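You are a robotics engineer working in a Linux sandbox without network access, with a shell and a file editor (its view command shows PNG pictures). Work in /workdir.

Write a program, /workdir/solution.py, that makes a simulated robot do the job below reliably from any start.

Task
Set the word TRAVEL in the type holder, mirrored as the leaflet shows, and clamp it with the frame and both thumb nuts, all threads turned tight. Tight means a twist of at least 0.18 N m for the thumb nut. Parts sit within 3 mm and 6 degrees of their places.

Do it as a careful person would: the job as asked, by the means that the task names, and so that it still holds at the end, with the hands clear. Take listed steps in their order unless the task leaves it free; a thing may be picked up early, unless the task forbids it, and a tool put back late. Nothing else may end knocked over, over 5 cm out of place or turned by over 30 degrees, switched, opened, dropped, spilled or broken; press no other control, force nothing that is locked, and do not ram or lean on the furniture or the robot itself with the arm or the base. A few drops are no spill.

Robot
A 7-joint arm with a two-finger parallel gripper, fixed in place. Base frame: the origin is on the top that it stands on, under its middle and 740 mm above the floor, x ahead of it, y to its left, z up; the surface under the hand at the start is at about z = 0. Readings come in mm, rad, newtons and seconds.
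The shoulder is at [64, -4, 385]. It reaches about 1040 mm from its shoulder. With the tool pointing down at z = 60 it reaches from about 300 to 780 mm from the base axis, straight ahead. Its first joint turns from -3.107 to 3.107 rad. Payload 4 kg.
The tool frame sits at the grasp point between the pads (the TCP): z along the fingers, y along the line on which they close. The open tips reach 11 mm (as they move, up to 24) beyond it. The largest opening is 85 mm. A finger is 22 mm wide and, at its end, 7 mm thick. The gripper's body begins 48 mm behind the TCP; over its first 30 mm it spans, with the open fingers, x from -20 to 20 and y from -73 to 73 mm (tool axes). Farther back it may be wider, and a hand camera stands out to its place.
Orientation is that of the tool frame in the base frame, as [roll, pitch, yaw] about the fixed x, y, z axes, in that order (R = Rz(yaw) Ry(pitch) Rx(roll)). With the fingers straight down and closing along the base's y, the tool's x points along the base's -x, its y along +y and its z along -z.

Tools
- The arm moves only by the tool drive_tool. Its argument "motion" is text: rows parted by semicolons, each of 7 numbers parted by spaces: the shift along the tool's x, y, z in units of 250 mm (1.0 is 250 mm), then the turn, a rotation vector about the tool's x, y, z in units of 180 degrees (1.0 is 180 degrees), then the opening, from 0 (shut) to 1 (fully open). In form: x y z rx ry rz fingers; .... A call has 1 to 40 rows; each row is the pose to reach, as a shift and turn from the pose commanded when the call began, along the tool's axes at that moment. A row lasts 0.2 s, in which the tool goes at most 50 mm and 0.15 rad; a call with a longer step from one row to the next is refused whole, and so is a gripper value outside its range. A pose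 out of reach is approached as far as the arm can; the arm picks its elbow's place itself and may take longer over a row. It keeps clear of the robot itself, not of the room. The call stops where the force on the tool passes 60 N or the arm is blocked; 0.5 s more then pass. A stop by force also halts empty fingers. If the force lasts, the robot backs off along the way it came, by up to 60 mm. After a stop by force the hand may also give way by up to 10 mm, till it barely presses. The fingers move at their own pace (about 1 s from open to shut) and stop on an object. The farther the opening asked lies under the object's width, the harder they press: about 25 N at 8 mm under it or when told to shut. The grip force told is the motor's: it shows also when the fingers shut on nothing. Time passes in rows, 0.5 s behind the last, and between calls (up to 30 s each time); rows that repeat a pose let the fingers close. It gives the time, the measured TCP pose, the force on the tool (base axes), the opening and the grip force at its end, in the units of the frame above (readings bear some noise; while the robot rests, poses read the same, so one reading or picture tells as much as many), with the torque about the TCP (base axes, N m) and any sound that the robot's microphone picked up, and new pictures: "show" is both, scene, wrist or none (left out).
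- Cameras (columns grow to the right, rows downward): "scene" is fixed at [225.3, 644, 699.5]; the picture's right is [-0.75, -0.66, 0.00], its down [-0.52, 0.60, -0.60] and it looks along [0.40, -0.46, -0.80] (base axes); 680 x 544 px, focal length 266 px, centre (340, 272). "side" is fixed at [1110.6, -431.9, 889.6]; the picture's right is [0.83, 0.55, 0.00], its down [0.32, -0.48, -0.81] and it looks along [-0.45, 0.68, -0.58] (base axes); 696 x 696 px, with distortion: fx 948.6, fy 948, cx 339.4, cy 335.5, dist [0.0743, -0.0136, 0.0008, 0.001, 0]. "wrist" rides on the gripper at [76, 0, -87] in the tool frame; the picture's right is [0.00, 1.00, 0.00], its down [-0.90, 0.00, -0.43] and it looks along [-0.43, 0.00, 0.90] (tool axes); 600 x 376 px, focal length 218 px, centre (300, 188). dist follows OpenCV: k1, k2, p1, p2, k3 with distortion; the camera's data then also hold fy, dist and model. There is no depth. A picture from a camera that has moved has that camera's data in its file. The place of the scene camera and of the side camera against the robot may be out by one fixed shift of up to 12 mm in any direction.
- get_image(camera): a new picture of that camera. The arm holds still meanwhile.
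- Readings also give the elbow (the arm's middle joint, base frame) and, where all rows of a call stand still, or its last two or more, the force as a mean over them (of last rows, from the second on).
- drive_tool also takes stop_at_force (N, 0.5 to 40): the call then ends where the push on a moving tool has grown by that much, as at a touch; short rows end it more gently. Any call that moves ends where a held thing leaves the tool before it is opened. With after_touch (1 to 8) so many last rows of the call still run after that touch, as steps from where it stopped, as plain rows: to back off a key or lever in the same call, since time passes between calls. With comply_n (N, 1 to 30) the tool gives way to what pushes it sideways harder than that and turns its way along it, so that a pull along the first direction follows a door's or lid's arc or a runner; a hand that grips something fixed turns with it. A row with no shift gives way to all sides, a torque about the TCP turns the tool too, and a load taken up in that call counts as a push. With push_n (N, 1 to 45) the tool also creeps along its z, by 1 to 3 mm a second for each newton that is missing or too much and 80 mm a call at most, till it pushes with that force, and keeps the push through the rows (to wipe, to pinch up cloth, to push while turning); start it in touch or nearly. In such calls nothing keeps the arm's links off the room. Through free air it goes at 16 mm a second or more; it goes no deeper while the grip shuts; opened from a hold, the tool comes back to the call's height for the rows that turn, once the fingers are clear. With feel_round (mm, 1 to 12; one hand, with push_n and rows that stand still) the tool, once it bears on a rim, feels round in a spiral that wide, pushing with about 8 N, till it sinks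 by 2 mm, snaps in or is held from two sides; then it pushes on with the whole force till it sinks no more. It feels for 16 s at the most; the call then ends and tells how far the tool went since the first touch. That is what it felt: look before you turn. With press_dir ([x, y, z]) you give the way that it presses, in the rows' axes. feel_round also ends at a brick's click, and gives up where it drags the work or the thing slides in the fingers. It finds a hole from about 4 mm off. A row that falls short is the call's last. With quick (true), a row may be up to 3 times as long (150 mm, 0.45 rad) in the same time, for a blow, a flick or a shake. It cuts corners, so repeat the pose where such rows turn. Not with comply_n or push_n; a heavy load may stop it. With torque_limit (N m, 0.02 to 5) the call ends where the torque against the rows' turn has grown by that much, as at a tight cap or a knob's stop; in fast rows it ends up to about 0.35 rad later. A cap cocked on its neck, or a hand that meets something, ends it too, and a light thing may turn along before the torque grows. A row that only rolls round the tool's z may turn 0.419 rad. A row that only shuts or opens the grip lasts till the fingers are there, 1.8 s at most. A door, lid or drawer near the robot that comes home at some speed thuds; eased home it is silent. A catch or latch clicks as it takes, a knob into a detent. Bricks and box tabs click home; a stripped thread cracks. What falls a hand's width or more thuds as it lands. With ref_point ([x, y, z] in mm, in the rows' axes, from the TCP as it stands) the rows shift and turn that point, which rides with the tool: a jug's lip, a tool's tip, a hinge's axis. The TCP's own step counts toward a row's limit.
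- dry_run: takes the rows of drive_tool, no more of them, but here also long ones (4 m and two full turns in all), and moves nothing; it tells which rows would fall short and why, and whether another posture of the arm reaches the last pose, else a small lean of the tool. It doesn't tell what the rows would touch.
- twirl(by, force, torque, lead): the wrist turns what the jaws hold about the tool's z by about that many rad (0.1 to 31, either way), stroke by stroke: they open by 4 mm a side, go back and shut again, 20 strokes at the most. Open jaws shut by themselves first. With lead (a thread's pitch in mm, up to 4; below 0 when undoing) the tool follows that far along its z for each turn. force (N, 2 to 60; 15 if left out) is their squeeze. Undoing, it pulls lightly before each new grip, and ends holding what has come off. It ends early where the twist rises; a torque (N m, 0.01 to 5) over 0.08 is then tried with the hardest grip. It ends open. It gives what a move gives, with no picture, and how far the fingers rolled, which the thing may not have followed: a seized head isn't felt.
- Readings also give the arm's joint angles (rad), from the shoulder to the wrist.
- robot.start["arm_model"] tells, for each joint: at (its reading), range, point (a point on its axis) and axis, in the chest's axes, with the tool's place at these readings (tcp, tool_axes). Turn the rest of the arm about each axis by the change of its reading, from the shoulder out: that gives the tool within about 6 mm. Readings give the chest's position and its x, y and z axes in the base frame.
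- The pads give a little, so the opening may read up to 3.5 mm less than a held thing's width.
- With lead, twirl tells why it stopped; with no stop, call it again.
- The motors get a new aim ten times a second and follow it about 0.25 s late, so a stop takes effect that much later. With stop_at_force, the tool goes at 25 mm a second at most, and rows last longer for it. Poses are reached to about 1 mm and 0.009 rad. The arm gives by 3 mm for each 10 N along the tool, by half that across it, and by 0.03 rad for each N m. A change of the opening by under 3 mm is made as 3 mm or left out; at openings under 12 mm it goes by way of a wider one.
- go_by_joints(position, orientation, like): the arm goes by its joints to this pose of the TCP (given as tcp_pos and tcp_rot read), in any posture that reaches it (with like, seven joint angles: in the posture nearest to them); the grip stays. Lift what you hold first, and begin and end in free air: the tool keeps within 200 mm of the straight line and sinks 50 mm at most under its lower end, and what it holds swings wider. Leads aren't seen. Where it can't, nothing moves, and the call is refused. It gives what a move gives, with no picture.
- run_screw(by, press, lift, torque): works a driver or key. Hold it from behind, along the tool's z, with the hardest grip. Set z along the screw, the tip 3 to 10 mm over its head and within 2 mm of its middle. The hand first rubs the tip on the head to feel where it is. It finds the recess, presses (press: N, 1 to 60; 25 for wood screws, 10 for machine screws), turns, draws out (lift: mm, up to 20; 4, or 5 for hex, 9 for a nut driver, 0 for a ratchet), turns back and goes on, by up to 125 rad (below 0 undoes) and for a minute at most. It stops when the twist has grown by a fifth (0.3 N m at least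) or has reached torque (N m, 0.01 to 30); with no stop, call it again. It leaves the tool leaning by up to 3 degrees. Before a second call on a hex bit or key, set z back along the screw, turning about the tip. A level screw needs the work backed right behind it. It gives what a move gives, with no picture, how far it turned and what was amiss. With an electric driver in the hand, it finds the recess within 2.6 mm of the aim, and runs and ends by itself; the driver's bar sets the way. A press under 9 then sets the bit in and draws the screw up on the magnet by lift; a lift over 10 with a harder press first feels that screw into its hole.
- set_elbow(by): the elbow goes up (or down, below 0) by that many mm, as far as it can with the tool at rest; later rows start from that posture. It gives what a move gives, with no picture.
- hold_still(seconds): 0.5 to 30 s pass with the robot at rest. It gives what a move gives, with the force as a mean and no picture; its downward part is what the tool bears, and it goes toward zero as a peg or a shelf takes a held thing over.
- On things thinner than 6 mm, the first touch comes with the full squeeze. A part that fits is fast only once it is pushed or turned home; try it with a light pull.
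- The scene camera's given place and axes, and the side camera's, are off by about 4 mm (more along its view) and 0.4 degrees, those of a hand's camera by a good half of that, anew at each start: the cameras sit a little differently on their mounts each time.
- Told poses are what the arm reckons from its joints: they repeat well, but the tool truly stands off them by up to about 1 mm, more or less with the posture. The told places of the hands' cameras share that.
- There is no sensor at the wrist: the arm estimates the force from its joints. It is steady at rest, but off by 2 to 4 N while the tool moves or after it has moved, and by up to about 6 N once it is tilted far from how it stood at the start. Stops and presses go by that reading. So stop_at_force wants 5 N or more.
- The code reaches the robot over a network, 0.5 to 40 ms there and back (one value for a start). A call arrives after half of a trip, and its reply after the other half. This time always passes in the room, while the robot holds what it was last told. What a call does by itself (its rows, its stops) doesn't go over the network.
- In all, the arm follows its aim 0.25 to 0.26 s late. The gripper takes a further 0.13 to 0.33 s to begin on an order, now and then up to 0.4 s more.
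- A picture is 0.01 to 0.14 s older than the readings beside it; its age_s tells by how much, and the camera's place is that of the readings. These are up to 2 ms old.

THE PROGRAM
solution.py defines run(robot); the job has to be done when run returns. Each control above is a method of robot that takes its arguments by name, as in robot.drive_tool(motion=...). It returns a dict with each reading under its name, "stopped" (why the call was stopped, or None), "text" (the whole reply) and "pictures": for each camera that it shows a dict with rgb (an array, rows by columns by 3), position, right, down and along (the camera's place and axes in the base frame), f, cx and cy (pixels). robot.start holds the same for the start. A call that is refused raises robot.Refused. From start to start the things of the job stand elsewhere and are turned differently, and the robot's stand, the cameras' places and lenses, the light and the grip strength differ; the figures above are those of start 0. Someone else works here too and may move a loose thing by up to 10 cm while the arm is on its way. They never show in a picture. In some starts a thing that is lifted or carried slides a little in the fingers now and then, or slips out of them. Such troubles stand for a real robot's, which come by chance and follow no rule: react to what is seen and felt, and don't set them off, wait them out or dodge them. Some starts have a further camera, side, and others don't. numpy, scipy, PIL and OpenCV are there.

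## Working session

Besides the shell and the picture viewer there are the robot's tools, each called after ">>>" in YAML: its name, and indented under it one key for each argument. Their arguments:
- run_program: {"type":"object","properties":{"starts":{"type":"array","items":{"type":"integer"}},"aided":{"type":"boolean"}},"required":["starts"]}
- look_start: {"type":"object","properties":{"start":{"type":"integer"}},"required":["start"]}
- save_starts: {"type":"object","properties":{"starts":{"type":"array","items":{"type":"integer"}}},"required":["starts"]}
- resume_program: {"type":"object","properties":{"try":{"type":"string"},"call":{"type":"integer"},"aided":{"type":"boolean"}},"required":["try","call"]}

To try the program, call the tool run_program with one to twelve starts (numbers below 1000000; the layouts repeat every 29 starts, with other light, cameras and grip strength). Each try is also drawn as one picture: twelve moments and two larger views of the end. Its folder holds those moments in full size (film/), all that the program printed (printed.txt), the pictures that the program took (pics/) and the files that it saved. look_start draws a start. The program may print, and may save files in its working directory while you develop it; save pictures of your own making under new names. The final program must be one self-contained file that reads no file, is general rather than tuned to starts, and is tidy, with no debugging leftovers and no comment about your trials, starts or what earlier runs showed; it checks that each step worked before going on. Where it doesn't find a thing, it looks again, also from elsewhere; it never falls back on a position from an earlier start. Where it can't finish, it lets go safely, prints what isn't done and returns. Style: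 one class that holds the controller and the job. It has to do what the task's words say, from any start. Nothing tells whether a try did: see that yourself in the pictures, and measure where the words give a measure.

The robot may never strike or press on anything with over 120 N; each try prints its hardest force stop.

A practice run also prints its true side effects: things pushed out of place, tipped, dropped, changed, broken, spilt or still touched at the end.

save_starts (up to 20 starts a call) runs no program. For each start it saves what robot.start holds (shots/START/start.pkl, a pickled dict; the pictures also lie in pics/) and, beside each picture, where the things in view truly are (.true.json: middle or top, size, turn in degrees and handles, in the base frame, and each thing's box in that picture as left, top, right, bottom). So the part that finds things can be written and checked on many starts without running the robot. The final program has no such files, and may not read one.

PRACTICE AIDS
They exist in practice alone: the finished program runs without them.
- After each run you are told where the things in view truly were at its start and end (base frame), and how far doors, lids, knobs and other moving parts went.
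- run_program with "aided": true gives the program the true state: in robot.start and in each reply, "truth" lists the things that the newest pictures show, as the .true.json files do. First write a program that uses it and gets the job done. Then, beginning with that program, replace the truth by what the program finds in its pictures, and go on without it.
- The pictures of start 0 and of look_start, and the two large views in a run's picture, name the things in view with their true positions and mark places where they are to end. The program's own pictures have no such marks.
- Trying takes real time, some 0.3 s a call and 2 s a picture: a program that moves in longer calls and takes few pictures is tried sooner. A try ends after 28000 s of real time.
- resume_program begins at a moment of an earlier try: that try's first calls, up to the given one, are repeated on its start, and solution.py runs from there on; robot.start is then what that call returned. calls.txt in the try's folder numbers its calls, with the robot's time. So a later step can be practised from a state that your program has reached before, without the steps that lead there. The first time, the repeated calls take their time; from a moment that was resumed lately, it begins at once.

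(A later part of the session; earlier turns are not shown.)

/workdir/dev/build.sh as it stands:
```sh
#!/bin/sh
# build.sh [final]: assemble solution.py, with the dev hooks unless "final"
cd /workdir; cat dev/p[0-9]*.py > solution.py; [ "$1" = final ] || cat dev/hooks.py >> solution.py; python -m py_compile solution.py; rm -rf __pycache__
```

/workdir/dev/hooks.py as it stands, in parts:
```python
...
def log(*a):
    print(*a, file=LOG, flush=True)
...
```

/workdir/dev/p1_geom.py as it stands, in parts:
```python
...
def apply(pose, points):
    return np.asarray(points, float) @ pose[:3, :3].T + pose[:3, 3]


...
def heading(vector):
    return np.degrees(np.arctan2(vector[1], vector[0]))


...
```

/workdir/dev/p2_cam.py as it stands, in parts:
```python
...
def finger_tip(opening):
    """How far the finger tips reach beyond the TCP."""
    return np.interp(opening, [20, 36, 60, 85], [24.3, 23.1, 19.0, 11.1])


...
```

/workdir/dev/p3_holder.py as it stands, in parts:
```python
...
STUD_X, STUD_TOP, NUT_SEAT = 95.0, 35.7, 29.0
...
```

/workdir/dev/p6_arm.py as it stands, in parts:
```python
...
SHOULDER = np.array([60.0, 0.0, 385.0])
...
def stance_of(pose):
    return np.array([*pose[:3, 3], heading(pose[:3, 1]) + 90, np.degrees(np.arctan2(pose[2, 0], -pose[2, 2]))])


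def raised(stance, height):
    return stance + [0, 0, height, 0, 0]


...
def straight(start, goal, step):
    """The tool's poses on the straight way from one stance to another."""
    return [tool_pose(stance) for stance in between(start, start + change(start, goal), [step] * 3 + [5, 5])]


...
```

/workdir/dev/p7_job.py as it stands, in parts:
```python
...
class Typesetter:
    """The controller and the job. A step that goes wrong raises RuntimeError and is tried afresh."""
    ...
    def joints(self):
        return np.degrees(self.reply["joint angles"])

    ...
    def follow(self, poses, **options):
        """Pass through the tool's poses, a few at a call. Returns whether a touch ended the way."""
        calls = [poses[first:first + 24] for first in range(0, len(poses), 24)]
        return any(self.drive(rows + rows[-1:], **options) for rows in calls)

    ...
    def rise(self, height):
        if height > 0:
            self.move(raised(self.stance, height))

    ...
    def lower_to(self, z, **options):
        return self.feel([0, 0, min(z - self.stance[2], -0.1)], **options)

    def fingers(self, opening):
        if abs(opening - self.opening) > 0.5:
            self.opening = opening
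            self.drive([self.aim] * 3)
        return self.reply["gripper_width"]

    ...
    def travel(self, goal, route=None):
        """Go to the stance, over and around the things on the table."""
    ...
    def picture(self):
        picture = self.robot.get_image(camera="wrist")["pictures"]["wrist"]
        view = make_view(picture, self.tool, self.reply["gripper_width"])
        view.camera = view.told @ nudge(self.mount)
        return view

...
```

```bash
cd /workdir && cat dev/p4_parts.py
```

```text
# ---------------------------------------------------------------- the loose parts

WORD = "TRAVEL"
SORT_HEIGHT, NUT_HEIGHT, FRAME_HEIGHT = 23.0, 14.0, 26.0

# Centre lines of the mirrored letters as seen from above, as x + iy. F and K are the spare sorts.
GLYPHS = {
    "T": [[-6 + 5.8j, 6 + 5.8j], [5.8j, -7j]],
    "R": [[4.8 - 7j, 4.8 + 5.8j, -1.5 + 5.8j, -4.4 + 4.3j, -4.4 + 1.5j, -1.5, 4.8], [-0.2, -5.4 - 6.7j]],
    "A": [[-5.25 - 6.9j, 5.8j, 5.25 - 6.9j], [-3.2 - 2.4j, 3.2 - 2.4j]],
    "V": [[-5.25 + 6.9j, -5.8j, 5.25 + 6.9j]],
    "E": [[-5.5 + 5.8j, 4.3 + 5.8j, 4.3 - 5.8j, -5.5 - 5.8j], [4.3, -3.7]],
    "L": [[4.3 + 7j, 4.3 - 5.8j, -5.5 - 5.8j]],
    "F": [[-5.5 + 5.8j, 4.3 + 5.8j, 4.3 - 7j], [4.3, -3.7]],
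    "K": [[4.8 + 7j, 4.8 - 7j], [4.8 - 0.7j, -5.6 + 6.5j], [1 + 1.7j, -5.4 - 6.7j]],
}
FACE = grid(spread(-6.8, 6.8, 0.5), spread(-7.3, 7.3, 0.5), [SORT_HEIGHT])
DISC = np.array([point for point in grid(range(-8, 9), range(-8, 9), [0]) if np.linalg.norm(point) < 8.2])


def box_edges(*boxes, step=2.5):
    rows = []
    for corners in boxes:
        for axis, (i, j) in product(range(3), product((0, 1), repeat=2)):
            a = np.roll([corners[0, axis], corners[i, axis - 2], corners[j, axis - 1]], axis)
            line = outline([a, a + np.eye(3)[axis] * (corners[1] - corners[0])], step=step)
            rows.append(line[:len(line) // 2])
    return np.vstack(rows)


SORT_BOXES = [box(8, 10, (0, 16)), box(7.4, 8.2, (14, 20.5)), box(7.1, 7.6, (20, 21.8))]
SORT = SimpleNamespace(edges=box_edges(*SORT_BOXES[:2], step=2), boxes=SORT_BOXES, dark=[False, False, True])
NUT = SimpleNamespace(edges=outline(circle(12.95, NUT_HEIGHT, 32), circle(3.0, NUT_HEIGHT, 20)), dark=[False] * 4,
                      boxes=[box(x, y, (0, NUT_HEIGHT)) for x, y in ((12.7, 4), (10.8, 8), (8, 10.8), (4, 12.7))])
FRAME_BOXES = ([box(59.5, span, (22, 26)) for span in ((-18, -8.7), (8.7, 18))]
               + [box(sorted((side * a, side * b)), 18, z) for side in (-1, 1)
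                  for a, b, z in ((50, 59.5, (22, 26)), (55, 59.5, (0, 26)), (55, 110, (0, 5)))])
FRAME = SimpleNamespace(
    edges=outline(rectangle(59.5, 18, 26), rectangle(50, 8.7, 26),
                  *[rectangle(span, 18, z) for span in ((-110, -56), (56, 110)) for z in (0, 5)],
                  *[circle(3.7, 5, 12, x) for x in (-STUD_X, STUD_X)]),
    boxes=FRAME_BOXES)
LUMP = SimpleNamespace(boxes=[box(x, y, (0, 29)) for x, y in ((15, 7), (11, 11), (7, 15))])
SORT.cloud, NUT.cloud, FRAME.cloud, LUMP.cloud = (skin(shape.boxes, 4) for shape in (SORT, NUT, FRAME, LUMP))


def shape_of(kind):
    """Kinds are a letter, "sort" (letter unread), "nut", "frame", "spot" (not looked at yet) and "other"."""
    return {"nut": NUT, "frame": FRAME, "spot": LUMP, "other": LUMP}.get(kind, SORT)


def centre_of(part):
    return apply(part.pose, shape_of(part.kind).cloud.mean(0))


def gap_to(part, place):
    """Level distance from the part's middle to the place."""
    return np.linalg.norm(centre_of(part)[:2] - place[:2])


def seat_x(index):
    """Where along the slot the word's letter belongs: the first at the +X end, as the type prints mirrored."""
    return 16.1 * (2.5 - index)


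def upright(part):
    return part.pose[2, 2] > 0.9


def ink(letter, points):
    """How much of the letter's raised stroke lies at these points of a sort's face."""
    points, cover = points[..., 0] + 1j * points[..., 1], 0.0
    for stroke in GLYPHS[letter]:
        for a, b in zip(stroke, stroke[1:]):
            local = (points - a) * abs(b - a) / (b - a)
            depth = np.minimum(1.2 - abs(local.imag), np.minimum(local.real, abs(b - a) - local.real))
            cover = cover + np.clip(0.5 + depth, 0, 1)
    return np.minimum(cover, 1)


def normalised(values):
    values = values - values.mean(-1, keepdims=True)
    return values / (np.linalg.norm(values, axis=-1, keepdims=True) + 1e-6)


def shine(view, points):
    return sample(view.rgb, project(view, points))[..., :2].sum(-1)


@lru_cache(maxsize=None)
def turned_glyphs():
    return normalised(np.array([ink(letter, placed(grid([0], [0], -np.arange(0, 360, 10)), DISC)) for letter in GLYPHS]))


def fit_glyph(views, pose, letter, free=(0, 1, 2, 5)):
    """Move a sort's pose till its letter lies on the pictures. Returns the pose and the correlation."""
    wanted = normalised(ink(letter, FACE))

    def misfit(there):
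        return np.concatenate([normalised(shine(view, apply(there, FACE))) - wanted for view in views])

    ways = np.eye(6)[list(free)] * [0.3, 0.3, 0.5, 2, 2, 2]
    for _ in range(8):
        face = pose @ shift(z=SORT_HEIGHT)
        down = shift(z=-SORT_HEIGHT)
        slopes = np.stack([misfit(face @ nudge(way) @ down) - misfit(face @ nudge(-way) @ down) for way in ways], 1) / 2
        steps = np.linalg.solve(slopes.T @ slopes + 1e-5 * np.eye(len(ways)), -slopes.T @ misfit(pose))
        pose = face @ nudge(steps.clip(-3, 3) @ ways) @ down
    return pose, 1 - 0.5 * np.sum(misfit(pose) ** 2) / len(views)


def read_sort(views, spot, levels):
    """The upright sort near the spot that fits best, as letter, pose and correlation."""
    places = grid(spot[0] + np.arange(-11, 12), spot[1] + np.arange(-11, 12), levels)
    patches = sum(normalised(shine(view, places[:, None] + DISC + [0, 0, SORT_HEIGHT])) for view in views)
    scores = patches @ turned_glyphs().transpose(0, 2, 1)
    fits = []
    for index in np.argsort(-scores.max((1, 2)))[:4]:
        place, yaw = np.unravel_index(scores[index].argmax(), scores[index].shape)
        letter = list(GLYPHS)[index]
        fits.append((letter, *fit_glyph(views, level(*places[place], 10 * yaw), letter)))
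    return max(fits, key=lambda fit: fit[2])


def brassiness(colour, wood):
    """From 0 to 1: yellower than the table, or a pale glint."""
    red, yellow, bright = np.moveaxis(colour - wood, -1, 0)
    glint = np.minimum((bright - 0.3) / 0.1, (-red - 0.06) / 0.03) * (yellow > -0.15)
    return np.clip(np.maximum((yellow - 0.14) / 0.14, glint), 0, 1)


def outline_fit(views, pose, shape, spot, wood):
    """How well the shape's brass and dark parts cover those in the pictures around the spot (1 at best)."""
    cost, area = 0.0, 0
    for view in views:
        points = grid(spread(-26, 26, 0.8), spread(-26, 26, 0.8), [0]) + spot
        colour = sample(view.colour, project(view, points))
        brass = brassiness(colour, wood)
        dark = np.clip((wood[2] - colour[:, 2] - 0.5) / 0.25, 0, 1) * (1 - brass)
        eye = apply(inverse(pose), view.camera[:3, 3])
        far = eye + 2 * (apply(inverse(pose), points) - eye)
        depth = np.array([ray_entry(eye, far, corners) for corners in shape.boxes])
        on = np.isfinite(depth.min(0))
        face = on & np.array(shape.dark)[depth.argmin(0)]
        near = np.isfinite(ray_entry(eye, far, np.array([np.min(shape.boxes, (0, 1)) - 5, np.max(shape.boxes, (0, 1)) + 5])))
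        cost += np.where(face, 1 - dark - 0.7 * brass, np.where(on, 1 - brass + dark, near * (brass + 0.4 * dark))).sum()
        area += on.sum()
    return 1 - cost / max(area, 1)


def fit_fallen(views, spot, z, wood):
    """A sort on its side or face, or a nut on its rim, near the spot: as kind, pose and score."""
    rests = [("sort", SORT, shift(-10.5, 0, 8) @ turn(y=90), 3), ("sort", SORT, shift(0, 10.5, 10) @ turn(x=90), 4),
             ("sort", SORT, shift(z=SORT_HEIGHT) @ turn(x=180), 5), ("nut", NUT, shift(0, 7, 13) @ turn(x=90), 4)]
    fits = []
    for (kind, shape, rest, axis), yaw in product(rests, range(0, 360, 20)):
        pose, _, share = fit_edges(views, level(*spot, z, yaw) @ rest, shape, (6, 4, 3, 2), (0, 1, 2, axis))
        if (pose @ inverse(rest))[2, 3] > -3:
            fits.append((kind, pose, outline_fit(views, pose, shape, [*spot, z + 10], wood) + 0.2 * share))
    return max(fits, key=lambda fit: fit[2], default=(None, None, 0.0))


def plain_wood(view, wood):
    """1 where the picture shows nothing but the table."""
    red, yellow, bright = np.moveaxis(cv2.GaussianBlur(view.colour, (0, 0), 1.0) - wood, -1, 0)
    slope = np.hypot(*np.gradient(bright))
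    return ((abs(red) < 0.11) & (yellow > -0.08) & (yellow < 0.14) & (slope < 0.025)).astype(np.float32)


def map_table(views, images, points, leaflet):
    """The images' mean value at each of the points, over the views that show it; NaN where none does."""
    total, count = np.zeros(len(points)), np.zeros(len(points))
    for view, image in zip(views, images):
        eye = view.camera[:3, 3]
        seen = in_sight(view, points) & (np.linalg.norm(points[:, :2] - eye[:2], axis=1) < 1.3 * eye[2])
        seen[seen] = ~behind_leaflet(leaflet, eye, points[seen])
        total += seen * sample(image, project(view, points))
        count += seen
    return total / np.where(count > 0, count, np.nan)


def frame_scores(view, poses):
    """How much each pose looks like the frame: dark rails and feet with a lighter window and surround."""
    dark = [probe(view, poses, grid(xs, ys, [z])) for xs, ys, z in (
        ([-104, -80], [-11, 11], 5), ([80, 104], [-11, 11], 5), ([-35, 0, 35], [-13.5], 26), ([-35, 0, 35], [13.5], 26))]
    light = [probe(view, poses, grid(xs, ys, [5])) for xs, ys in (
        ([-100, 100], [-28]), ([-100, 100], [28]), ([-120], [-8, 8]), ([120], [-8, 8]))]
    return np.nan_to_num(np.sort(light, 0)[1, :, 2] * 0.5 + np.min(light, 0)[:, 2] * 0.5 - np.max(dark, 0)[:, 2])


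def find_frame(view, wood):
    """The best pose for the frame lying on the table in this view, and its score."""
    red, yellow, bright = np.moveaxis(view.colour - wood, -1, 0)
    spots = ground(view, np.argwhere((bright < -0.45) & (yellow < -0.08) & view.free)[:, ::-1] + 0.5, 26)[:, :2]
    spots = np.unique(np.rint(spots[np.linalg.norm(spots - view.camera[:2, 3], axis=1) < 400] / 7) * 7, axis=0)[:2500]
    if not len(spots):
        return None, 0.0
    yaws = np.arange(0, 360, 4.0)
    back = placed(grid([0], [0], yaws), [(0, 13.5, 0)])[:, 0, :2]
    poses = np.column_stack([(spots[:, None] + back).reshape(-1, 2), np.tile(yaws, len(spots))])
    poses = poses[frame_scores(view, poses).argmax()] + grid(spread(-10, 10, 2), spread(-10, 10, 2), spread(-4, 4, 1))
    scores = frame_scores(view, poses)
    x, y, yaw = poses[scores >= scores.max() - 0.05].mean(0)
    return level(x, y, 0, yaw), scores.max()
```

```bash
cd /workdir && sed -n 425,470p dev/p7_job.py; grep -n "twirl" runs/019_*/log.txt runs/021_*/log.txt | cut -c1-420
```

```text
        starts = [self.holder @ shift(side * STUD_X, 0, z) for z in (NUT_SEAT, STUD_TOP)]
        pose, _, share = max((fit_edges(views, start, NUT, (6, 4, 3, 2, 2), (0, 1, 2)) for start in starts),
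                             key=lambda fit: fit[2])
        if share > 0.5:
            self.nuts[side].pose = pose
        return share > 0.5 and pose[2, 3] > NUT_SEAT + 2.8

    def check_holder(self):
        """Look at the holder, twice if something seems amiss, and note what is rightly set in it."""
        reach, height = (115, 150) if self.frame else (60, 130)
        for rise in (0, 35):
            views = self.stereo(apply(self.holder, grid([-reach, reach], [-20, 20], [45])), height + rise)
            row = self.row if self.frame else self.read_row(views)
            unseated = self.frame and not self.nuts and not self.frame_sits(views)
            high = {side for side in self.nuts if self.nut_stands_high(views, side)} & self.tight
            if len(row) >= len(self.row) and not unseated and not high:
                break
        self.loose += self.row[len(row):]
        self.row, self.tight = row, self.tight - high
        if unseated:
            self.loose.append(self.frame)
            self.frame = None
        self.loose = [part for part in self.loose if all(gap_to(part, centre_of(sort)) > 12 for sort in row)
                      or part.kind == "frame"]

    # ------------------------------------------------------------ picking up and setting down

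    def access(self, stance, width, cloud):
        """The opening with which the hand gets down to this stance best, and a cost; None if it can't."""
        tool = tool_pose(stance)
        if not (reachable(stance, 2) and reachable(raised(stance, 45), 2) and lowest(tool, width + 10) > 0.5):
            return None
        gaps = {extra: min(descent_clearance(tool, width + extra, cloud), 4) for extra in (6, 12)}
        extra = max(gaps, key=lambda extra: gaps[extra] + extra / 8)
        if gaps[extra] < 1 or clearance(tool, width, cloud) < 1:
            return None
        again = sum(np.linalg.norm((stance - other)[:3]) < 8 and abs(wrap(2 * (stance - other)[3])) < 50
                    for other in self.missed)
        return width + extra, (4 - gaps[extra]) + (12 - extra) / 4 + 3 * again + strain(stance) / 100

    def pick(self, part, stance, width, opening):
        """Take the part with the hand at this stance."""
        self.fingers(opening)
        self.travel(raised(stance, 32))
        if self.lower_to(stance[2], force=8, step=3) > 1.8 or abs(self.fingers(0) - width) > 3:
            self.missed.append(stance)
runs/019_start1/log.txt:220:      twirl [635.9, -6.8, 61.9] 38.5 | None | ['mean force: [-0.62, 0.11, 0.42]', 'fingers rolled: 15.882', 'strokes: 6']
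runs/019_start1/log.txt:221:      twirl [636.4, -6.8, 60.7] 38.5 | None | ['mean force: [-0.4, 0.39, 0.01]', 'fingers rolled: 12.566', 'strokes: 5']
runs/019_start1/log.txt:222:      twirl [636.7, -7.2, 60.5] 38.5 | the twist at the wrist rose to the torque asked for | ['mean force: [-0.37, 1.02, -0.57]', 'fingers rolled: 4.259', 'strokes: 4', 'stopped: the twist at the wrist rose to the torque asked for']
runs/019_start1/log.txt:223:      twirl [636.3, -6.1, 60.2] 38.5 | the twist at the wrist rose to the torque asked for | ['mean force: [-0.81, 0.25, -0.07]', 'fingers rolled: 1.012', 'strokes: 4', 'stopped: the twist at the wrist rose to the torque asked for']
runs/019_start1/log.txt:250:      twirl [502.4, -142.1, 61.8] 38.8 | None | ['mean force: [-1.1, 0.37, 0.53]', 'fingers rolled: 16.232', 'strokes: 6']
runs/019_start1/log.txt:251:      twirl [502.2, -141.4, 59.5] 38.5 | None | ['mean force: [-0.83, 0.22, -1.27]', 'fingers rolled: 12.566', 'strokes: 5']
runs/019_start1/log.txt:252:      twirl [502.0, -141.2, 58.3] 38.8 | the twist at the wrist rose to the torque asked for | ['mean force: [-0.37, -1.01, -0.52]', 'fingers rolled: 3.822', 'strokes: 4', 'stopped: the twist at the wrist rose to the torque asked for']
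runs/019_start1/log.txt:253:      twirl [502.2, -140.9, 57.9] 38.5 | the twist at the wrist rose to the torque asked for | ['mean force: [0.13, 0.27, -0.63]', 'fingers rolled: 4.363', 'strokes: 7', 'stopped: the twist at the wrist rose to the torque asked for']
runs/019_start17/log.txt:363:      twirl [706.5, 63.1, 63.0] 38.4 | None | ['mean force: [-2.5, 0.63, 0.2]', 'fingers rolled: 15.708', 'strokes: 6']
runs/019_start17/log.txt:364:      twirl [707.1, 63.0, 61.7] 38.4 | None | ['mean force: [-0.61, 1.29, -1.8]', 'fingers rolled: 12.566', 'strokes: 5']
runs/019_start17/log.txt:365:      twirl [706.7, 62.8, 62.3] 38.4 | None | ['mean force: [-2.68, 0.99, -1.07]', 'fingers rolled: 7.837', 'strokes: 7']
runs/019_start17/log.txt:366:      twirl [706.8, 62.4, 62.3] 38.4 | the twist at the wrist rose to the torque asked for | ['mean force: [-2.41, 0.3, -0.71]', 'fingers rolled: 0.017', 'strokes: 2', 'stopped: the twist at the wrist rose to the torque asked for']
runs/019_start17/log.txt:367:      twirl [706.4, 62.5, 62.2] 38.4 | the twist at the wrist rose to the torque asked for | ['mean force: [-2.01, 0.03, -0.65]', 'fingers rolled: 0.384', 'strokes: 2', 'stopped: the twist at the wrist rose to the torque asked for']
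runs/019_start17/log.txt:431:      twirl [572.6, -71.2, 63.0] 38.9 | None | ['mean force: [-2.01, 0.87, -0.55]', 'fingers rolled: 16.057', 'strokes: 6']
runs/019_start17/log.txt:432:      twirl [572.2, -70.6, 61.7] 38.4 | None | ['mean force: [-2.76, 0.71, -0.63]', 'fingers rolled: 12.566', 'strokes: 5']
runs/019_start17/log.txt:433:      twirl [572.8, -71.4, 60.7] 38.4 | the twist at the wrist rose to the torque asked for | ['mean force: [-2.09, 0.28, -0.23]', 'fingers rolled: 4.259', 'strokes: 4', 'stopped: the twist at the wrist rose to the torque asked for']
runs/019_start17/log.txt:434:      twirl [572.3, -71.0, 60.7] 38.4 | the twist at the wrist rose to the torque asked for | ['mean force: [-2.32, -0.33, -2.27]', 'fingers rolled: 2.967', 'strokes: 4', 'stopped: the twist at the wrist rose to the torque asked for']
runs/019_start43/log.txt:218:      twirl [672.5, 28.1, 61.2] 38.9 | None | ['mean force: [0.27, -0.09, -0.91]', 'fingers rolled: 15.882', 'strokes: 6']
runs/019_start43/log.txt:219:      twirl [671.9, 28.6, 60.1] 38.9 | None | ['mean force: [-0.69, -0.16, 0.05]', 'fingers rolled: 12.566', 'strokes: 5']
runs/019_start43/log.txt:220:      twirl [672.1, 28.4, 59.6] 38.4 | the twist at the wrist rose to the torque asked for | ['mean force: [0.75, 0.04, -0.19]', 'fingers rolled: 6.667', 'strokes: 8', 'stopped: the twist at the wrist rose to the torque asked for']
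runs/019_start43/log.txt:221:      twirl [672.4, 27.8, 58.6] 38.9 | the twist at the wrist rose to the torque asked for | ['mean force: [0.97, 0.3, -0.24]', 'fingers rolled: 3.63', 'strokes: 8', 'stopped: the twist at the wrist rose to the torque asked for']
runs/019_start43/log.txt:261:      twirl [537.7, -106.3, 61.7] 38.9 | None | ['mean force: [1.17, -1.27, 0.75]', 'fingers rolled: 16.232', 'strokes: 6']
runs/019_start43/log.txt:262:      twirl [537.9, -105.8, 60.1] 38.9 | None | ['mean force: [0.37, -0.29, -1.1]', 'fingers rolled: 12.566', 'strokes: 5']
runs/019_start43/log.txt:263:      twirl [537.7, -105.7, 59.7] 39.1 | the twist at the wrist rose to the torque asked for | ['mean force: [-0.17, -0.69, -0.8]', 'fingers rolled: 4.259', 'strokes: 4', 'stopped: the twist at the wrist rose to the torque asked for']
runs/019_start43/log.txt:264:      twirl [536.9, -106.1, 59.7] 38.4 | None | ['mean force: [1.46, -1.12, -0.12]', 'fingers rolled: 4.974', 'strokes: 7']
runs/019_start43/log.txt:265:      twirl [537.9, -106.1, 59.6] 38.4 | the twist at the wrist rose to the torque asked for | ['mean force: [0.69, 0.26, -0.59]', 'fingers rolled: 5.899', 'strokes: 7', 'stopped: the twist at the wrist rose to the torque asked for']
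runs/019_start43/log.txt:266:      twirl [537.9, -105.2, 59.1] 38.4 | the twist at the wrist rose to the torque asked for | ['mean force: [1.94, -0.62, -1.56]', 'fingers rolled: 6.754', 'strokes: 9', 'stopped: the twist at the wrist rose to the torque asked for']
runs/021_start19/log.txt:210:      twirl [670.8, 28.5, 61.4] 38.7 | None | ['mean force: [3.63, -0.81, -0.71]', 'fingers rolled: 15.882', 'strokes: 6']
runs/021_start19/log.txt:211:      twirl [671.3, 28.8, 59.3] 38.5 | None | ['mean force: [2.9, 0.57, 2.62]', 'fingers rolled: 12.566', 'strokes: 5']
runs/021_start19/log.txt:212:      twirl [671.5, 28.5, 57.6] 38.5 | None | ['mean force: [4.31, 0.46, 0.73]', 'fingers rolled: 8.5', 'strokes: 7']
runs/021_start19/log.txt:213:      twirl [671.8, 28.4, 56.6] 38.5 | the twist at the wrist rose to the torque asked for | ['mean force: [3.31, 0.33, 2.59]', 'fingers rolled: 4.136', 'strokes: 6', 'stopped: the twist at the wrist rose to the torque asked for']
runs/021_start19/log.txt:214:      twirl [672.0, 28.9, 55.9] 38.5 | the twist at the wrist rose to the torque asked for | ['mean force: [2.78, -0.17, -0.59]', 'fingers rolled: 4.712', 'strokes: 4', 'stopped: the twist at the wrist rose to the torque asked for']
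runs/021_start19/log.txt:241:      twirl [538.1, -106.4, 62.2] 38.7 | None | ['mean force: [2.55, -2.18, 0.16]', 'fingers rolled: 16.232', 'strokes: 6']
runs/021_start19/log.txt:242:      twirl [537.5, -105.5, 60.4] 38.7 | None | ['mean force: [3.6, -0.39, 3.05]', 'fingers rolled: 12.566', 'strokes: 5']
runs/021_start19/log.txt:243:      twirl [537.4, -105.5, 59.2] 39.5 | the twist at the wrist rose to the torque asked for | ['mean force: [2.14, -0.68, 0.25]', 'fingers rolled: 5.306', 'strokes: 6', 'stopped: the twist at the wrist rose to the torque asked for']
runs/021_start19/log.txt:244:      twirl [537.3, -105.4, 59.1] 38.5 | None | ['mean force: [0.42, -0.03, 0.59]', 'fingers rolled: 11.013', 'strokes: 7']
runs/021_start19/log.txt:245:      twirl [537.3, -105.6, 58.5] 38.5 | None | ['mean force: [2.19, -1.19, 0.85]', 'fingers rolled: 7.261', 'strokes: 6']
runs/021_start19/log.txt:246:      twirl [537.2, -105.4, 58.2] 38.5 | None | ['mean force: [1.81, -0.19, 2.86]', 'fingers rolled: 8.378', 'strokes: 8']
runs/021_start19/log.txt:247:      twirl [537.4, -106.1, 58.4] 38.7 | None | ['mean force: [1.64, 0.06, 0.47]', 'fingers rolled: 6.126', 'strokes: 8']
runs/021_start19/log.txt:248:      twirl [537.2, -105.9, 58.2] 25.5 | the arm has no room for the strokes | ['fingers rolled: 0.035', 'strokes: 5', 'stopped: the arm has no room for the strokes']
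runs/021_start23/log.txt:190:      twirl [636.0, -6.8, 61.9] 38.8 | None | ['mean force: [0.15, 1.3, 1.43]', 'fingers rolled: 15.882', 'strokes: 6']
runs/021_start23/log.txt:191:      twirl [636.1, -6.3, 59.2] 38.8 | None | ['mean force: [1.27, 2.29, 1.06]', 'fingers rolled: 12.566', 'strokes: 5']
runs/021_start23/log.txt:192:      twirl [635.8, -6.8, 58.1] 38.4 | the twist at the wrist rose to the torque asked for | ['mean force: [0.97, 0.92, 1.18]', 'fingers rolled: 4.695', 'strokes: 5', 'stopped: the twist at the wrist rose to the torque asked for']
runs/021_start23/log.txt:193:      twirl [635.4, -6.3, 57.7] 38.4 | the twist at the wrist rose to the torque asked for | ['mean force: [0.24, -1.09, 1.21]', 'fingers rolled: 0.384', 'strokes: 2', 'stopped: the twist at the wrist rose to the torque asked for']
runs/021_start23/log.txt:233:      twirl [502.2, -141.3, 61.0] 38.8 | None | ['mean force: [2.44, 1.18, 1.14]', 'fingers rolled: 16.232', 'strokes: 6']
runs/021_start23/log.txt:234:      twirl [501.8, -141.1, 58.3] 38.8 | None | ['mean force: [0.0, 2.37, -0.21]', 'fingers rolled: 12.566', 'strokes: 5']
runs/021_start23/log.txt:235:      twirl [502.5, -141.5, 57.6] 38.4 | the twist at the wrist rose to the torque asked for | ['mean force: [1.39, 1.44, 1.55]', 'fingers rolled: 4.259', 'strokes: 4', 'stopped: the twist at the wrist rose to the torque asked for']
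runs/021_start23/log.txt:236:      twirl [501.6, -141.7, 58.1] 38.4 | None | ['mean force: [0.0, 1.44, 1.66]', 'fingers rolled: 10.28', 'strokes: 6']
runs/021_start23/log.txt:237:      twirl [502.3, -141.2, 58.2] 38.8 | the twist at the wrist rose to the torque asked for | ['mean force: [-0.53, 2.99, -0.08]', 'fingers rolled: 5.114', 'strokes: 7', 'stopped: the twist at the wrist rose to the torque asked for']
runs/021_start23/log.txt:238:      twirl [502.2, -140.9, 58.0] 38.8 | the twist at the wrist rose to the torque asked for | ['mean force: [0.73, 1.85, -0.41]', 'fingers rolled: 2.862', 'strokes: 5', 'stopped: the twist at the wrist rose to the torque asked for']
runs/021_start28/log.txt:212:      twirl [544.4, -455.3, 61.5] 38.9 | None | ['mean force: [-2.34, 1.61, 0.2]', 'fingers rolled: 15.708', 'strokes: 6']
runs/021_start28/log.txt:213:      twirl [544.2, -454.6, 59.7] 38.3 | None | ['mean force: [-0.74, 0.13, 0.39]', 'fingers rolled: 12.566', 'strokes: 5']
runs/021_start28/log.txt:214:      twirl [544.3, -454.5, 58.8] 38.3 | the twist at the wrist rose to the torque asked for | ['mean force: [-0.79, 1.34, 0.53]', 'fingers rolled: 4.276', 'strokes: 4', 'stopped: the twist at the wrist rose to the torque asked for']
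runs/021_start28/log.txt:215:      twirl [544.3, -454.2, 58.3] 38.3 | the twist at the wrist rose to the torque asked for | ['mean force: [-1.38, 0.63, -1.29]', 'fingers rolled: 3.019', 'strokes: 4', 'stopped: the twist at the wrist rose to the torque asked for']
runs/021_start46/log.txt:251:      twirl [707.0, 63.1, 63.2] 38.5 | None | ['mean force: [0.14, -0.6, -1.33]', 'fingers rolled: 15.708', 'strokes: 6']
runs/021_start46/log.txt:252:      twirl [707.0, 63.2, 61.0] 38.5 | None | ['mean force: [-1.04, -0.53, -0.58]', 'fingers rolled: 12.566', 'strokes: 5']
runs/021_start46/log.txt:253:      twirl [707.2, 63.0, 60.6] 38.5 | the twist at the wrist rose to the torque asked for | ['mean force: [0.67, -0.28, -0.42]', 'fingers rolled: 4.712', 'strokes: 4', 'stopped: the twist at the wrist rose to the torque asked for']
runs/021_start46/log.txt:254:      twirl [707.1, 63.6, 60.5] 38.5 | the twist at the wrist rose to the torque asked for | ['mean force: [0.5, -0.68, 0.0]', 'fingers rolled: 1.047', 'strokes: 3', 'stopped: the twist at the wrist rose to the torque asked for']
runs/021_start46/log.txt:294:      twirl [572.7, -71.2, 62.3] 38.8 | None | ['mean force: [0.25, -1.22, 0.01]', 'fingers rolled: 16.057', 'strokes: 6']
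runs/021_start46/log.txt:295:      twirl [572.2, -70.8, 61.3] 38.5 | None | ['mean force: [0.33, -1.11, 0.07]', 'fingers rolled: 12.566', 'strokes: 5']
runs/021_start46/log.txt:296:      twirl [572.2, -70.3, 60.0] 38.8 | the twist at the wrist rose to the torque asked for | ['mean force: [-0.21, -0.52, 1.2]', 'fingers rolled: 4.259', 'strokes: 4', 'stopped: the twist at the wrist rose to the torque asked for']
runs/021_start46/log.txt:297:      twirl [572.9, -70.2, 59.8] 38.8 | the twist at the wrist rose to the torque asked for | ['mean force: [0.8, -0.95, 0.48]', 'fingers rolled: 1.152', 'strokes: 4', 'stopped: the twist at the wrist rose to the torque asked for']
```

```bash
cd /workdir && ls runs/021_start19 | head -40; sed -n 330,352p runs/021_start19/calls.txt | cut -c1-200; sed -n 225,262p runs/021_start19/log.txt | cut -c1-200; ls dev; cat dev/inject.py 2>/dev/null
```

```text
calls.txt
film
film.png
held.pkl
log.txt
pics
printed.txt
solution.py
state_0.pkl
state_112.pkl
state_155.pkl
state_177.pkl
state_20.pkl
state_200.pkl
state_216.pkl
state_240.pkl
state_261.pkl
state_289.pkl
state_303.pkl
state_334.pkl
state_91.pkl
330 890.3 s go_by_joints
331 892.3 s drive_tool
332 892.3 s get_image
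333 893.5 s go_by_joints
334 893.5 s get_image
335 895.6 s drive_tool
336 898.6 s go_by_joints
337 901.1 s drive_tool
338 966.3 s twirl
339 1026.1 s twirl
340 1078.9 s twirl
341 1141.0 s twirl
342 1204.2 s twirl
343 1267.5 s twirl
344 1340.3 s twirl
345 1382.0 s twirl
346 1384.0 s drive_tool
347 1384.7 s drive_tool
348 1385.4 s drive_tool
349 1386.2 s drive_tool
350 1386.9 s drive_tool
351 1387.6 s drive_tool
352 1388.4 s drive_tool
      -> -0.45 tcp(H) [257.4, 54.2, 26.9] F(H) [2.0, -2.3, 1.4] w 38.0 
  measure_held [] t=862 call=317 pic=85
  -> None grip [0.33, -0.0, 27.37] pitch 0.0 truth-est(tool) [1.2, -0.5, 0.1] tilt 0
  feel [[0, 0, -15]] t=863 call=319 pic=86
  -> 7.93 tcp(H) [-94.1, 0.4, 63.1] F(H) [4.2, 0.4, 2.7] w 25.2 stopped in row 10: the force on the tool
  measure_held [] t=865 call=320 pic=86
  -> None grip [-1.09, -0.0, 27.7] pitch 0.0 truth-est(tool) [0.4, -0.6, 0.4] tilt 0
  feel [[0, 0, 9]] t=875 call=323 pic=87
  -> 8.12 tcp(H) [-95.1, 0.1, 62.0] F(H) [3.6, -2.2, -1.8] w 25.2 stopped in row 8: the force on the tool 
  release [] t=877 call=324 pic=87
  -> <nut [-93.9, -0.4, 34.3] 147.6> tcp(H) [-95.6, -0.5, 91.4] F(H) [1.6, -2.5, -1.1] w 34.3 
check_holder [] t=880 call=327 pic=87
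-> None row [<T [41.5, -0.8, 30.0] -0.3>, <R [25.4, -0.9, 30.0] 0.0>, <A [9.4, -0.9, 30.0] -0.0>, <V [-6.7, -0.7, 30.0] -0.1>, <E [-22.7, -1.1, 30.0] 0.1>, <L [-38.9, -1.1, 30.0] -0.1>] frame <frame [
tighten_nut [-1] t=894 call=334 pic=89
  feel [[0, 0, -25.00]] t=899 call=336 pic=89
  -> -0.20 tcp(H) [-94.9, 0.6, 64.1] F(H) [1.5, -3.0, 3.2] w 37.7 
      twirl [538.1, -106.4, 62.2] 38.7 | None | ['mean force: [2.55, -2.18, 0.16]', 'fingers rolled: 16.232', 'strokes: 6']
      twirl [537.5, -105.5, 60.4] 38.7 | None | ['mean force: [3.6, -0.39, 3.05]', 'fingers rolled: 12.566', 'strokes: 5']
      twirl [537.4, -105.5, 59.2] 39.5 | the twist at the wrist rose to the torque asked for | ['mean force: [2.14, -0.68, 0.25]', 'fingers rolled: 5.306', 'strokes: 6', 'stopped: the twist at the wri
      twirl [537.3, -105.4, 59.1] 38.5 | None | ['mean force: [0.42, -0.03, 0.59]', 'fingers rolled: 11.013', 'strokes: 7']
      twirl [537.3, -105.6, 58.5] 38.5 | None | ['mean force: [2.19, -1.19, 0.85]', 'fingers rolled: 7.261', 'strokes: 6']
      twirl [537.2, -105.4, 58.2] 38.5 | None | ['mean force: [1.81, -0.19, 2.86]', 'fingers rolled: 8.378', 'strokes: 8']
      twirl [537.4, -106.1, 58.4] 38.7 | None | ['mean force: [1.64, 0.06, 0.47]', 'fingers rolled: 6.126', 'strokes: 8']
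      twirl [537.2, -105.9, 58.2] 25.5 | the arm has no room for the strokes | ['fingers rolled: 0.035', 'strokes: 5', 'stopped: the arm has no room for the strokes']
!! tighten_nut: the nut doesn't come tight
recover [] t=1382 call=345 pic=89
!! recover: the arm fell short of its aim
recover [] t=1385 call=348 pic=89
!! recover: the arm fell short of its aim
recover [] t=1388 call=351 pic=89
!! recover: the arm fell short of its aim
base.py
build.sh
e1.py
e2.py
e3.py
e4.py
e5.py
e6.py
exp.json
exp_arm.txt
exp_nut.py
exp_refuse.txt
fitdims.py
hooks.py
layouts.py
lib.py
old_p6.txt
old_p7.txt
old_p7b.txt
p1_geom.py
p2_cam.py
p3_holder.py
p4_parts.py
p5_leaflet.py
p6_arm.py
p7_job.py
util.py
```

```bash
cd /workdir && echo /workdir/runs/021_start19/state_334.pkl > dev/resume.txt && cat > dev/inject.py <<'EOF'
def _exp(self):
    self.aim = self.tool; self.opening = 38
    log('joints', self.joints.round(), self.reply['moment'])
    self.rise(25)
    side = -1
    for k, angle in enumerate((4, 8, 8, 12, 12, 20, 20, 40)):
        place = apply(self.holder, [side * STUD_X, 0, NUT_SEAT + 6 + finger_tip(26)])
        stance = np.r_[place, heading(place - SHOULDER), 0]
        if k in (0, 4):
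            self.fingers(38); self.rise(25 if k else 0)
            self.travel(raised(stance, 25))
            self.lower_to(stance[2], force=8, step=3)
        m0 = self.reply['moment']; self.fingers(0); m1 = self.reply['moment']; w = self.reply['gripper_width']; g = self.reply['gripper_force']
        y0 = stance_of(self.tool)[3]; ms = []
        for a in range(4, angle + 1, 4):
            self.follow(straight(self.stance, self.stance - [0, 0, 0, 4, 0], 5)); ms.append(self.reply['moment'][2])
        m2 = self.reply['moment']; y1 = stance_of(self.tool)[3]
        m3 = self.robot.hold_still(seconds=2)['moment']
        self.fingers(38); m4 = self.reply['moment']
        log('twist', angle, 'w', w, 'g', g, 'turned', round(y1 - y0, 1), 'open', m0[2], 'shut', m1[2], 'steps', ms, 'held', m3[2], 'opened', m4[2], self.joints.round(), self.reply['text'][-100:].replace('\n', '|') if 'sound' in self.reply['text'] else '')
    self.rise(100)
Typesetter.work = _exp
EOF
sh dev/build.sh
```

```text
(no output)
```

>>> resume_program:
  try: "021_start19"
  call: 340
  aided: true

```text
start 19: the program ran to its end; ended at 1171 s after 64 calls; force stops 0; side effects: none; picture: runs/022_start19/film.png
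truly, at the start (base frame, mm): letter t sort middle [364.0, -304.0, 12.0], turned -128.0 degrees; letter r sort middle [494.0, -71.0, 12.0], turned 88.0 degrees; letter a sort middle [254.0, -152.0, 12.0], turned 175.0 degrees; letter v sort middle [644.0, -226.0, 12.0], turned 47.0 degrees; letter e sort middle [407.0, -360.0, 12.0], turned -100.0 degrees; letter l sort middle [594.0, -171.0, 12.0], turned -96.0 degrees; clamp frame middle [701.0, -84.0, 13.0], turned 22.0 degrees; thumb nut middle [748.0, 181.0, 7.0], turned 68.0 degrees; thumb nut middle [586.0, 65.0, 7.0], turned -155.0 degrees; leaflet middle [386.0, 74.0, 133.0], turned 44.0 degrees
truly, at the end (base frame, mm): letter t sort middle [633.0, -10.0, 42.0], turned 45.0 degrees; letter r sort middle [622.0, -21.0, 42.0], turned 45.0 degrees; letter a sort middle [611.0, -33.0, 42.0], turned 45.0 degrees; letter v sort middle [599.0, -44.0, 42.0], turned 45.0 degrees; letter e sort middle [588.0, -55.0, 42.0], turned 45.0 degrees; letter l sort middle [577.0, -67.0, 42.0], turned 45.0 degrees; clamp frame middle [605.0, -39.0, 37.0], turned 45.0 degrees; thumb nut middle [537.0, -106.0, 36.0], turned 156.0 degrees; thumb nut middle [672.0, 28.0, 36.0], turned -34.0 degrees; letter f sort middle [467.0, -172.0, 18.0], turned 45.0 degrees; type board middle [470.0, -209.0, 5.0], turned 45.0 degrees; letter k sort middle [547.0, -251.0, 18.0], turned 45.0 degrees; leaflet middle [386.0, 74.0, 133.0], turned 44.0 degrees; knobbed cover middle [226.0, -247.0, 9.0], turned -135.0 degrees; stud box middle [170.0, -191.0, 10.0], turned -135.0 degrees; cufflink pad middle [113.0, -134.0, 13.0], turned -135.0 degrees
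cpu 0 t 1171 calls 397 pics 0 arm 176
```

```bash
cd /workdir && cut -c1-260 runs/022_start19/log.txt
```

```text
joints [  6.  55.  29.  99. -41.  36. -83.] [0.25, 0.36, -0.12]
feel [[0, 0, -25.13]] t=1086 call=337 pic=0
-> -0.35 tcp(H) [-94.8, 0.3, 58.5] F(H) [3.1, -2.4, 0.0] w 39.5 
twist 4 w 25.5 g 33.0 turned -3.7 open -0.11 shut 0.0 steps [0.12] held -0.13 opened -0.15 [-12.  52.   1.  98.  -1.  29.  -2.] 
twist 8 w 25.5 g 33.4 turned -8.0 open -0.15 shut 0.11 steps [0.14, 0.16] held -0.17 opened 0.04 [-11.  52.   3.  98.  -5.  30.  -8.] 
twist 8 w 26.0 g 32.8 turned -7.9 open 0.04 shut -0.16 steps [0.01, -0.17] held -0.17 opened -0.08 [-10.  52.   5.  98.  -8.  30. -13.] 
twist 12 w 25.5 g 33.2 turned -10.9 open -0.08 shut -0.26 steps [-0.07, 0.28, 0.3] held 0.26 opened -0.03 [ -8.  52.   8.  99. -12.  30. -22.] 
feel [[0, 0, -25.00]] t=1122 call=360 pic=0
-> -0.45 tcp(H) [-94.8, 0.3, 58.4] F(H) [0.8, -1.9, 0.9] w 38.5 
twist 12 w 25.5 g 32.7 turned -11.5 open -0.05 shut 0.24 steps [0.18, 0.19, 0.09] held -0.2 opened -0.05 [-11.  52.   3.  98.  -5.  30.  -8.] 
twist 20 w 26.0 g 32.9 turned -19.5 open -0.05 shut -0.05 steps [0.02, -0.26, -0.24, 0.08, 0.14] held -0.04 opened -0.23 [ -8.  52.   8.  98. -12.  30. -21.] 
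twist 20 w 25.5 g 33.0 turned -20.7 open -0.23 shut -0.15 steps [0.01, 0.0, -0.11, 0.06, -0.17] held -0.12 opened -0.02 [ -5.  53.  13.  98. -20.  31. -35.] 
twist 40 w 25.5 g 32.9 turned 320.5 open -0.02 shut -0.24 steps [0.11, 0.3, 0.28, 0.28, 0.1, -0.05, 0.0, 0.04, 0.34, 0.26] held 0.13 opened -0.05 [  2.  54.  23.  98. -33.  34. -64.] 
```

```bash
cd /workdir && cat > dev/inject.py <<'EOF'
def _nut(self, side):
    self.picture(); c = apply(self.holder, [side * STUD_X, 0, 36])
    for x in STATE['truth']:
        if np.linalg.norm(np.array(x['centre']) - c) < 12: return x
def _m(self, n=6):
    return [self.robot.hold_still(seconds=0.5)['moment'][2] for _ in range(n)]
def _exp(self):
    self.aim = self.tool; self.opening = 38
    log('joints', self.joints.round(), self.reply['moment'])
    log(self.robot.hold_still(seconds=1)['text'])
    log(_m(self, 12))
    log([self.robot.hold_still(seconds=5)['moment'][2] for _ in range(4)])
    log(_nut(self, -1))
    self.rise(25)
    for side in (-1, 1):
      for k, angle in enumerate((8, 16, 16, 32, 32)):
        place = apply(self.holder, [side * STUD_X, 0, NUT_SEAT + 6 + finger_tip(26)])
        stance = np.r_[place, heading(place - SHOULDER), 0]
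        if k in (0, 3):
            self.fingers(38); self.rise(25)
            self.travel(raised(stance, 25))
            self.lower_to(stance[2], force=8, step=3)
        t0 = _nut(self, side)
        m0 = _m(self); self.fingers(0); m1 = _m(self)
        self.follow(straight(self.stance, self.stance - [0, 0, 0, angle, 0], 5))
        m2 = _m(self); t1 = _nut(self, side)
        self.fingers(38); m4 = _m(self); t2 = _nut(self, side)
        log('twist', side, angle, 'open', m0, 'shut', m1, '\n     held', m2, 'opened', m4, [t and t.get('turn', t.get('yaw')) for t in (t0, t1, t2)])
    self.rise(100)
Typesetter.work = _exp
EOF
sh dev/build.sh
```

```text
(no output)
```

>>> resume_program:
  try: "021_start19"
  call: 340
  aided: true

```text
start 19: the program ran to its end; ended at 1443 s after 334 calls; force stops 0; side effects: none; picture: runs/023_start19/film.png
truly, at the start (base frame, mm): letter t sort middle [364.0, -304.0, 12.0], turned -128.0 degrees; letter r sort middle [494.0, -71.0, 12.0], turned 88.0 degrees; letter a sort middle [254.0, -152.0, 12.0], turned 175.0 degrees; letter v sort middle [644.0, -226.0, 12.0], turned 47.0 degrees; letter e sort middle [407.0, -360.0, 12.0], turned -100.0 degrees; letter l sort middle [594.0, -171.0, 12.0], turned -96.0 degrees; clamp frame middle [701.0, -84.0, 13.0], turned 22.0 degrees; thumb nut middle [748.0, 181.0, 7.0], turned 68.0 degrees; thumb nut middle [586.0, 65.0, 7.0], turned -155.0 degrees; leaflet middle [386.0, 74.0, 133.0], turned 44.0 degrees
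truly, at the end (base frame, mm): letter t sort middle [633.0, -10.0, 42.0], turned 45.0 degrees; letter r sort middle [622.0, -21.0, 42.0], turned 45.0 degrees; letter a sort middle [611.0, -33.0, 42.0], turned 45.0 degrees; letter v sort middle [599.0, -44.0, 42.0], turned 45.0 degrees; letter e sort middle [588.0, -55.0, 42.0], turned 45.0 degrees; letter l sort middle [577.0, -67.0, 42.0], turned 45.0 degrees; clamp frame middle [605.0, -39.0, 37.0], turned 45.0 degrees; thumb nut middle [537.0, -106.0, 36.0], turned 156.0 degrees; thumb nut middle [672.0, 28.0, 36.0], turned -42.0 degrees; leaflet middle [386.0, 74.0, 133.0], turned 44.0 degrees; letter f sort middle [467.0, -172.0, 18.0], turned 45.0 degrees; letter k sort middle [547.0, -251.0, 18.0], turned 45.0 degrees; type board middle [470.0, -209.0, 5.0], turned 45.0 degrees
cpu 2 t 1443 calls 667 pics 31 arm 168
```

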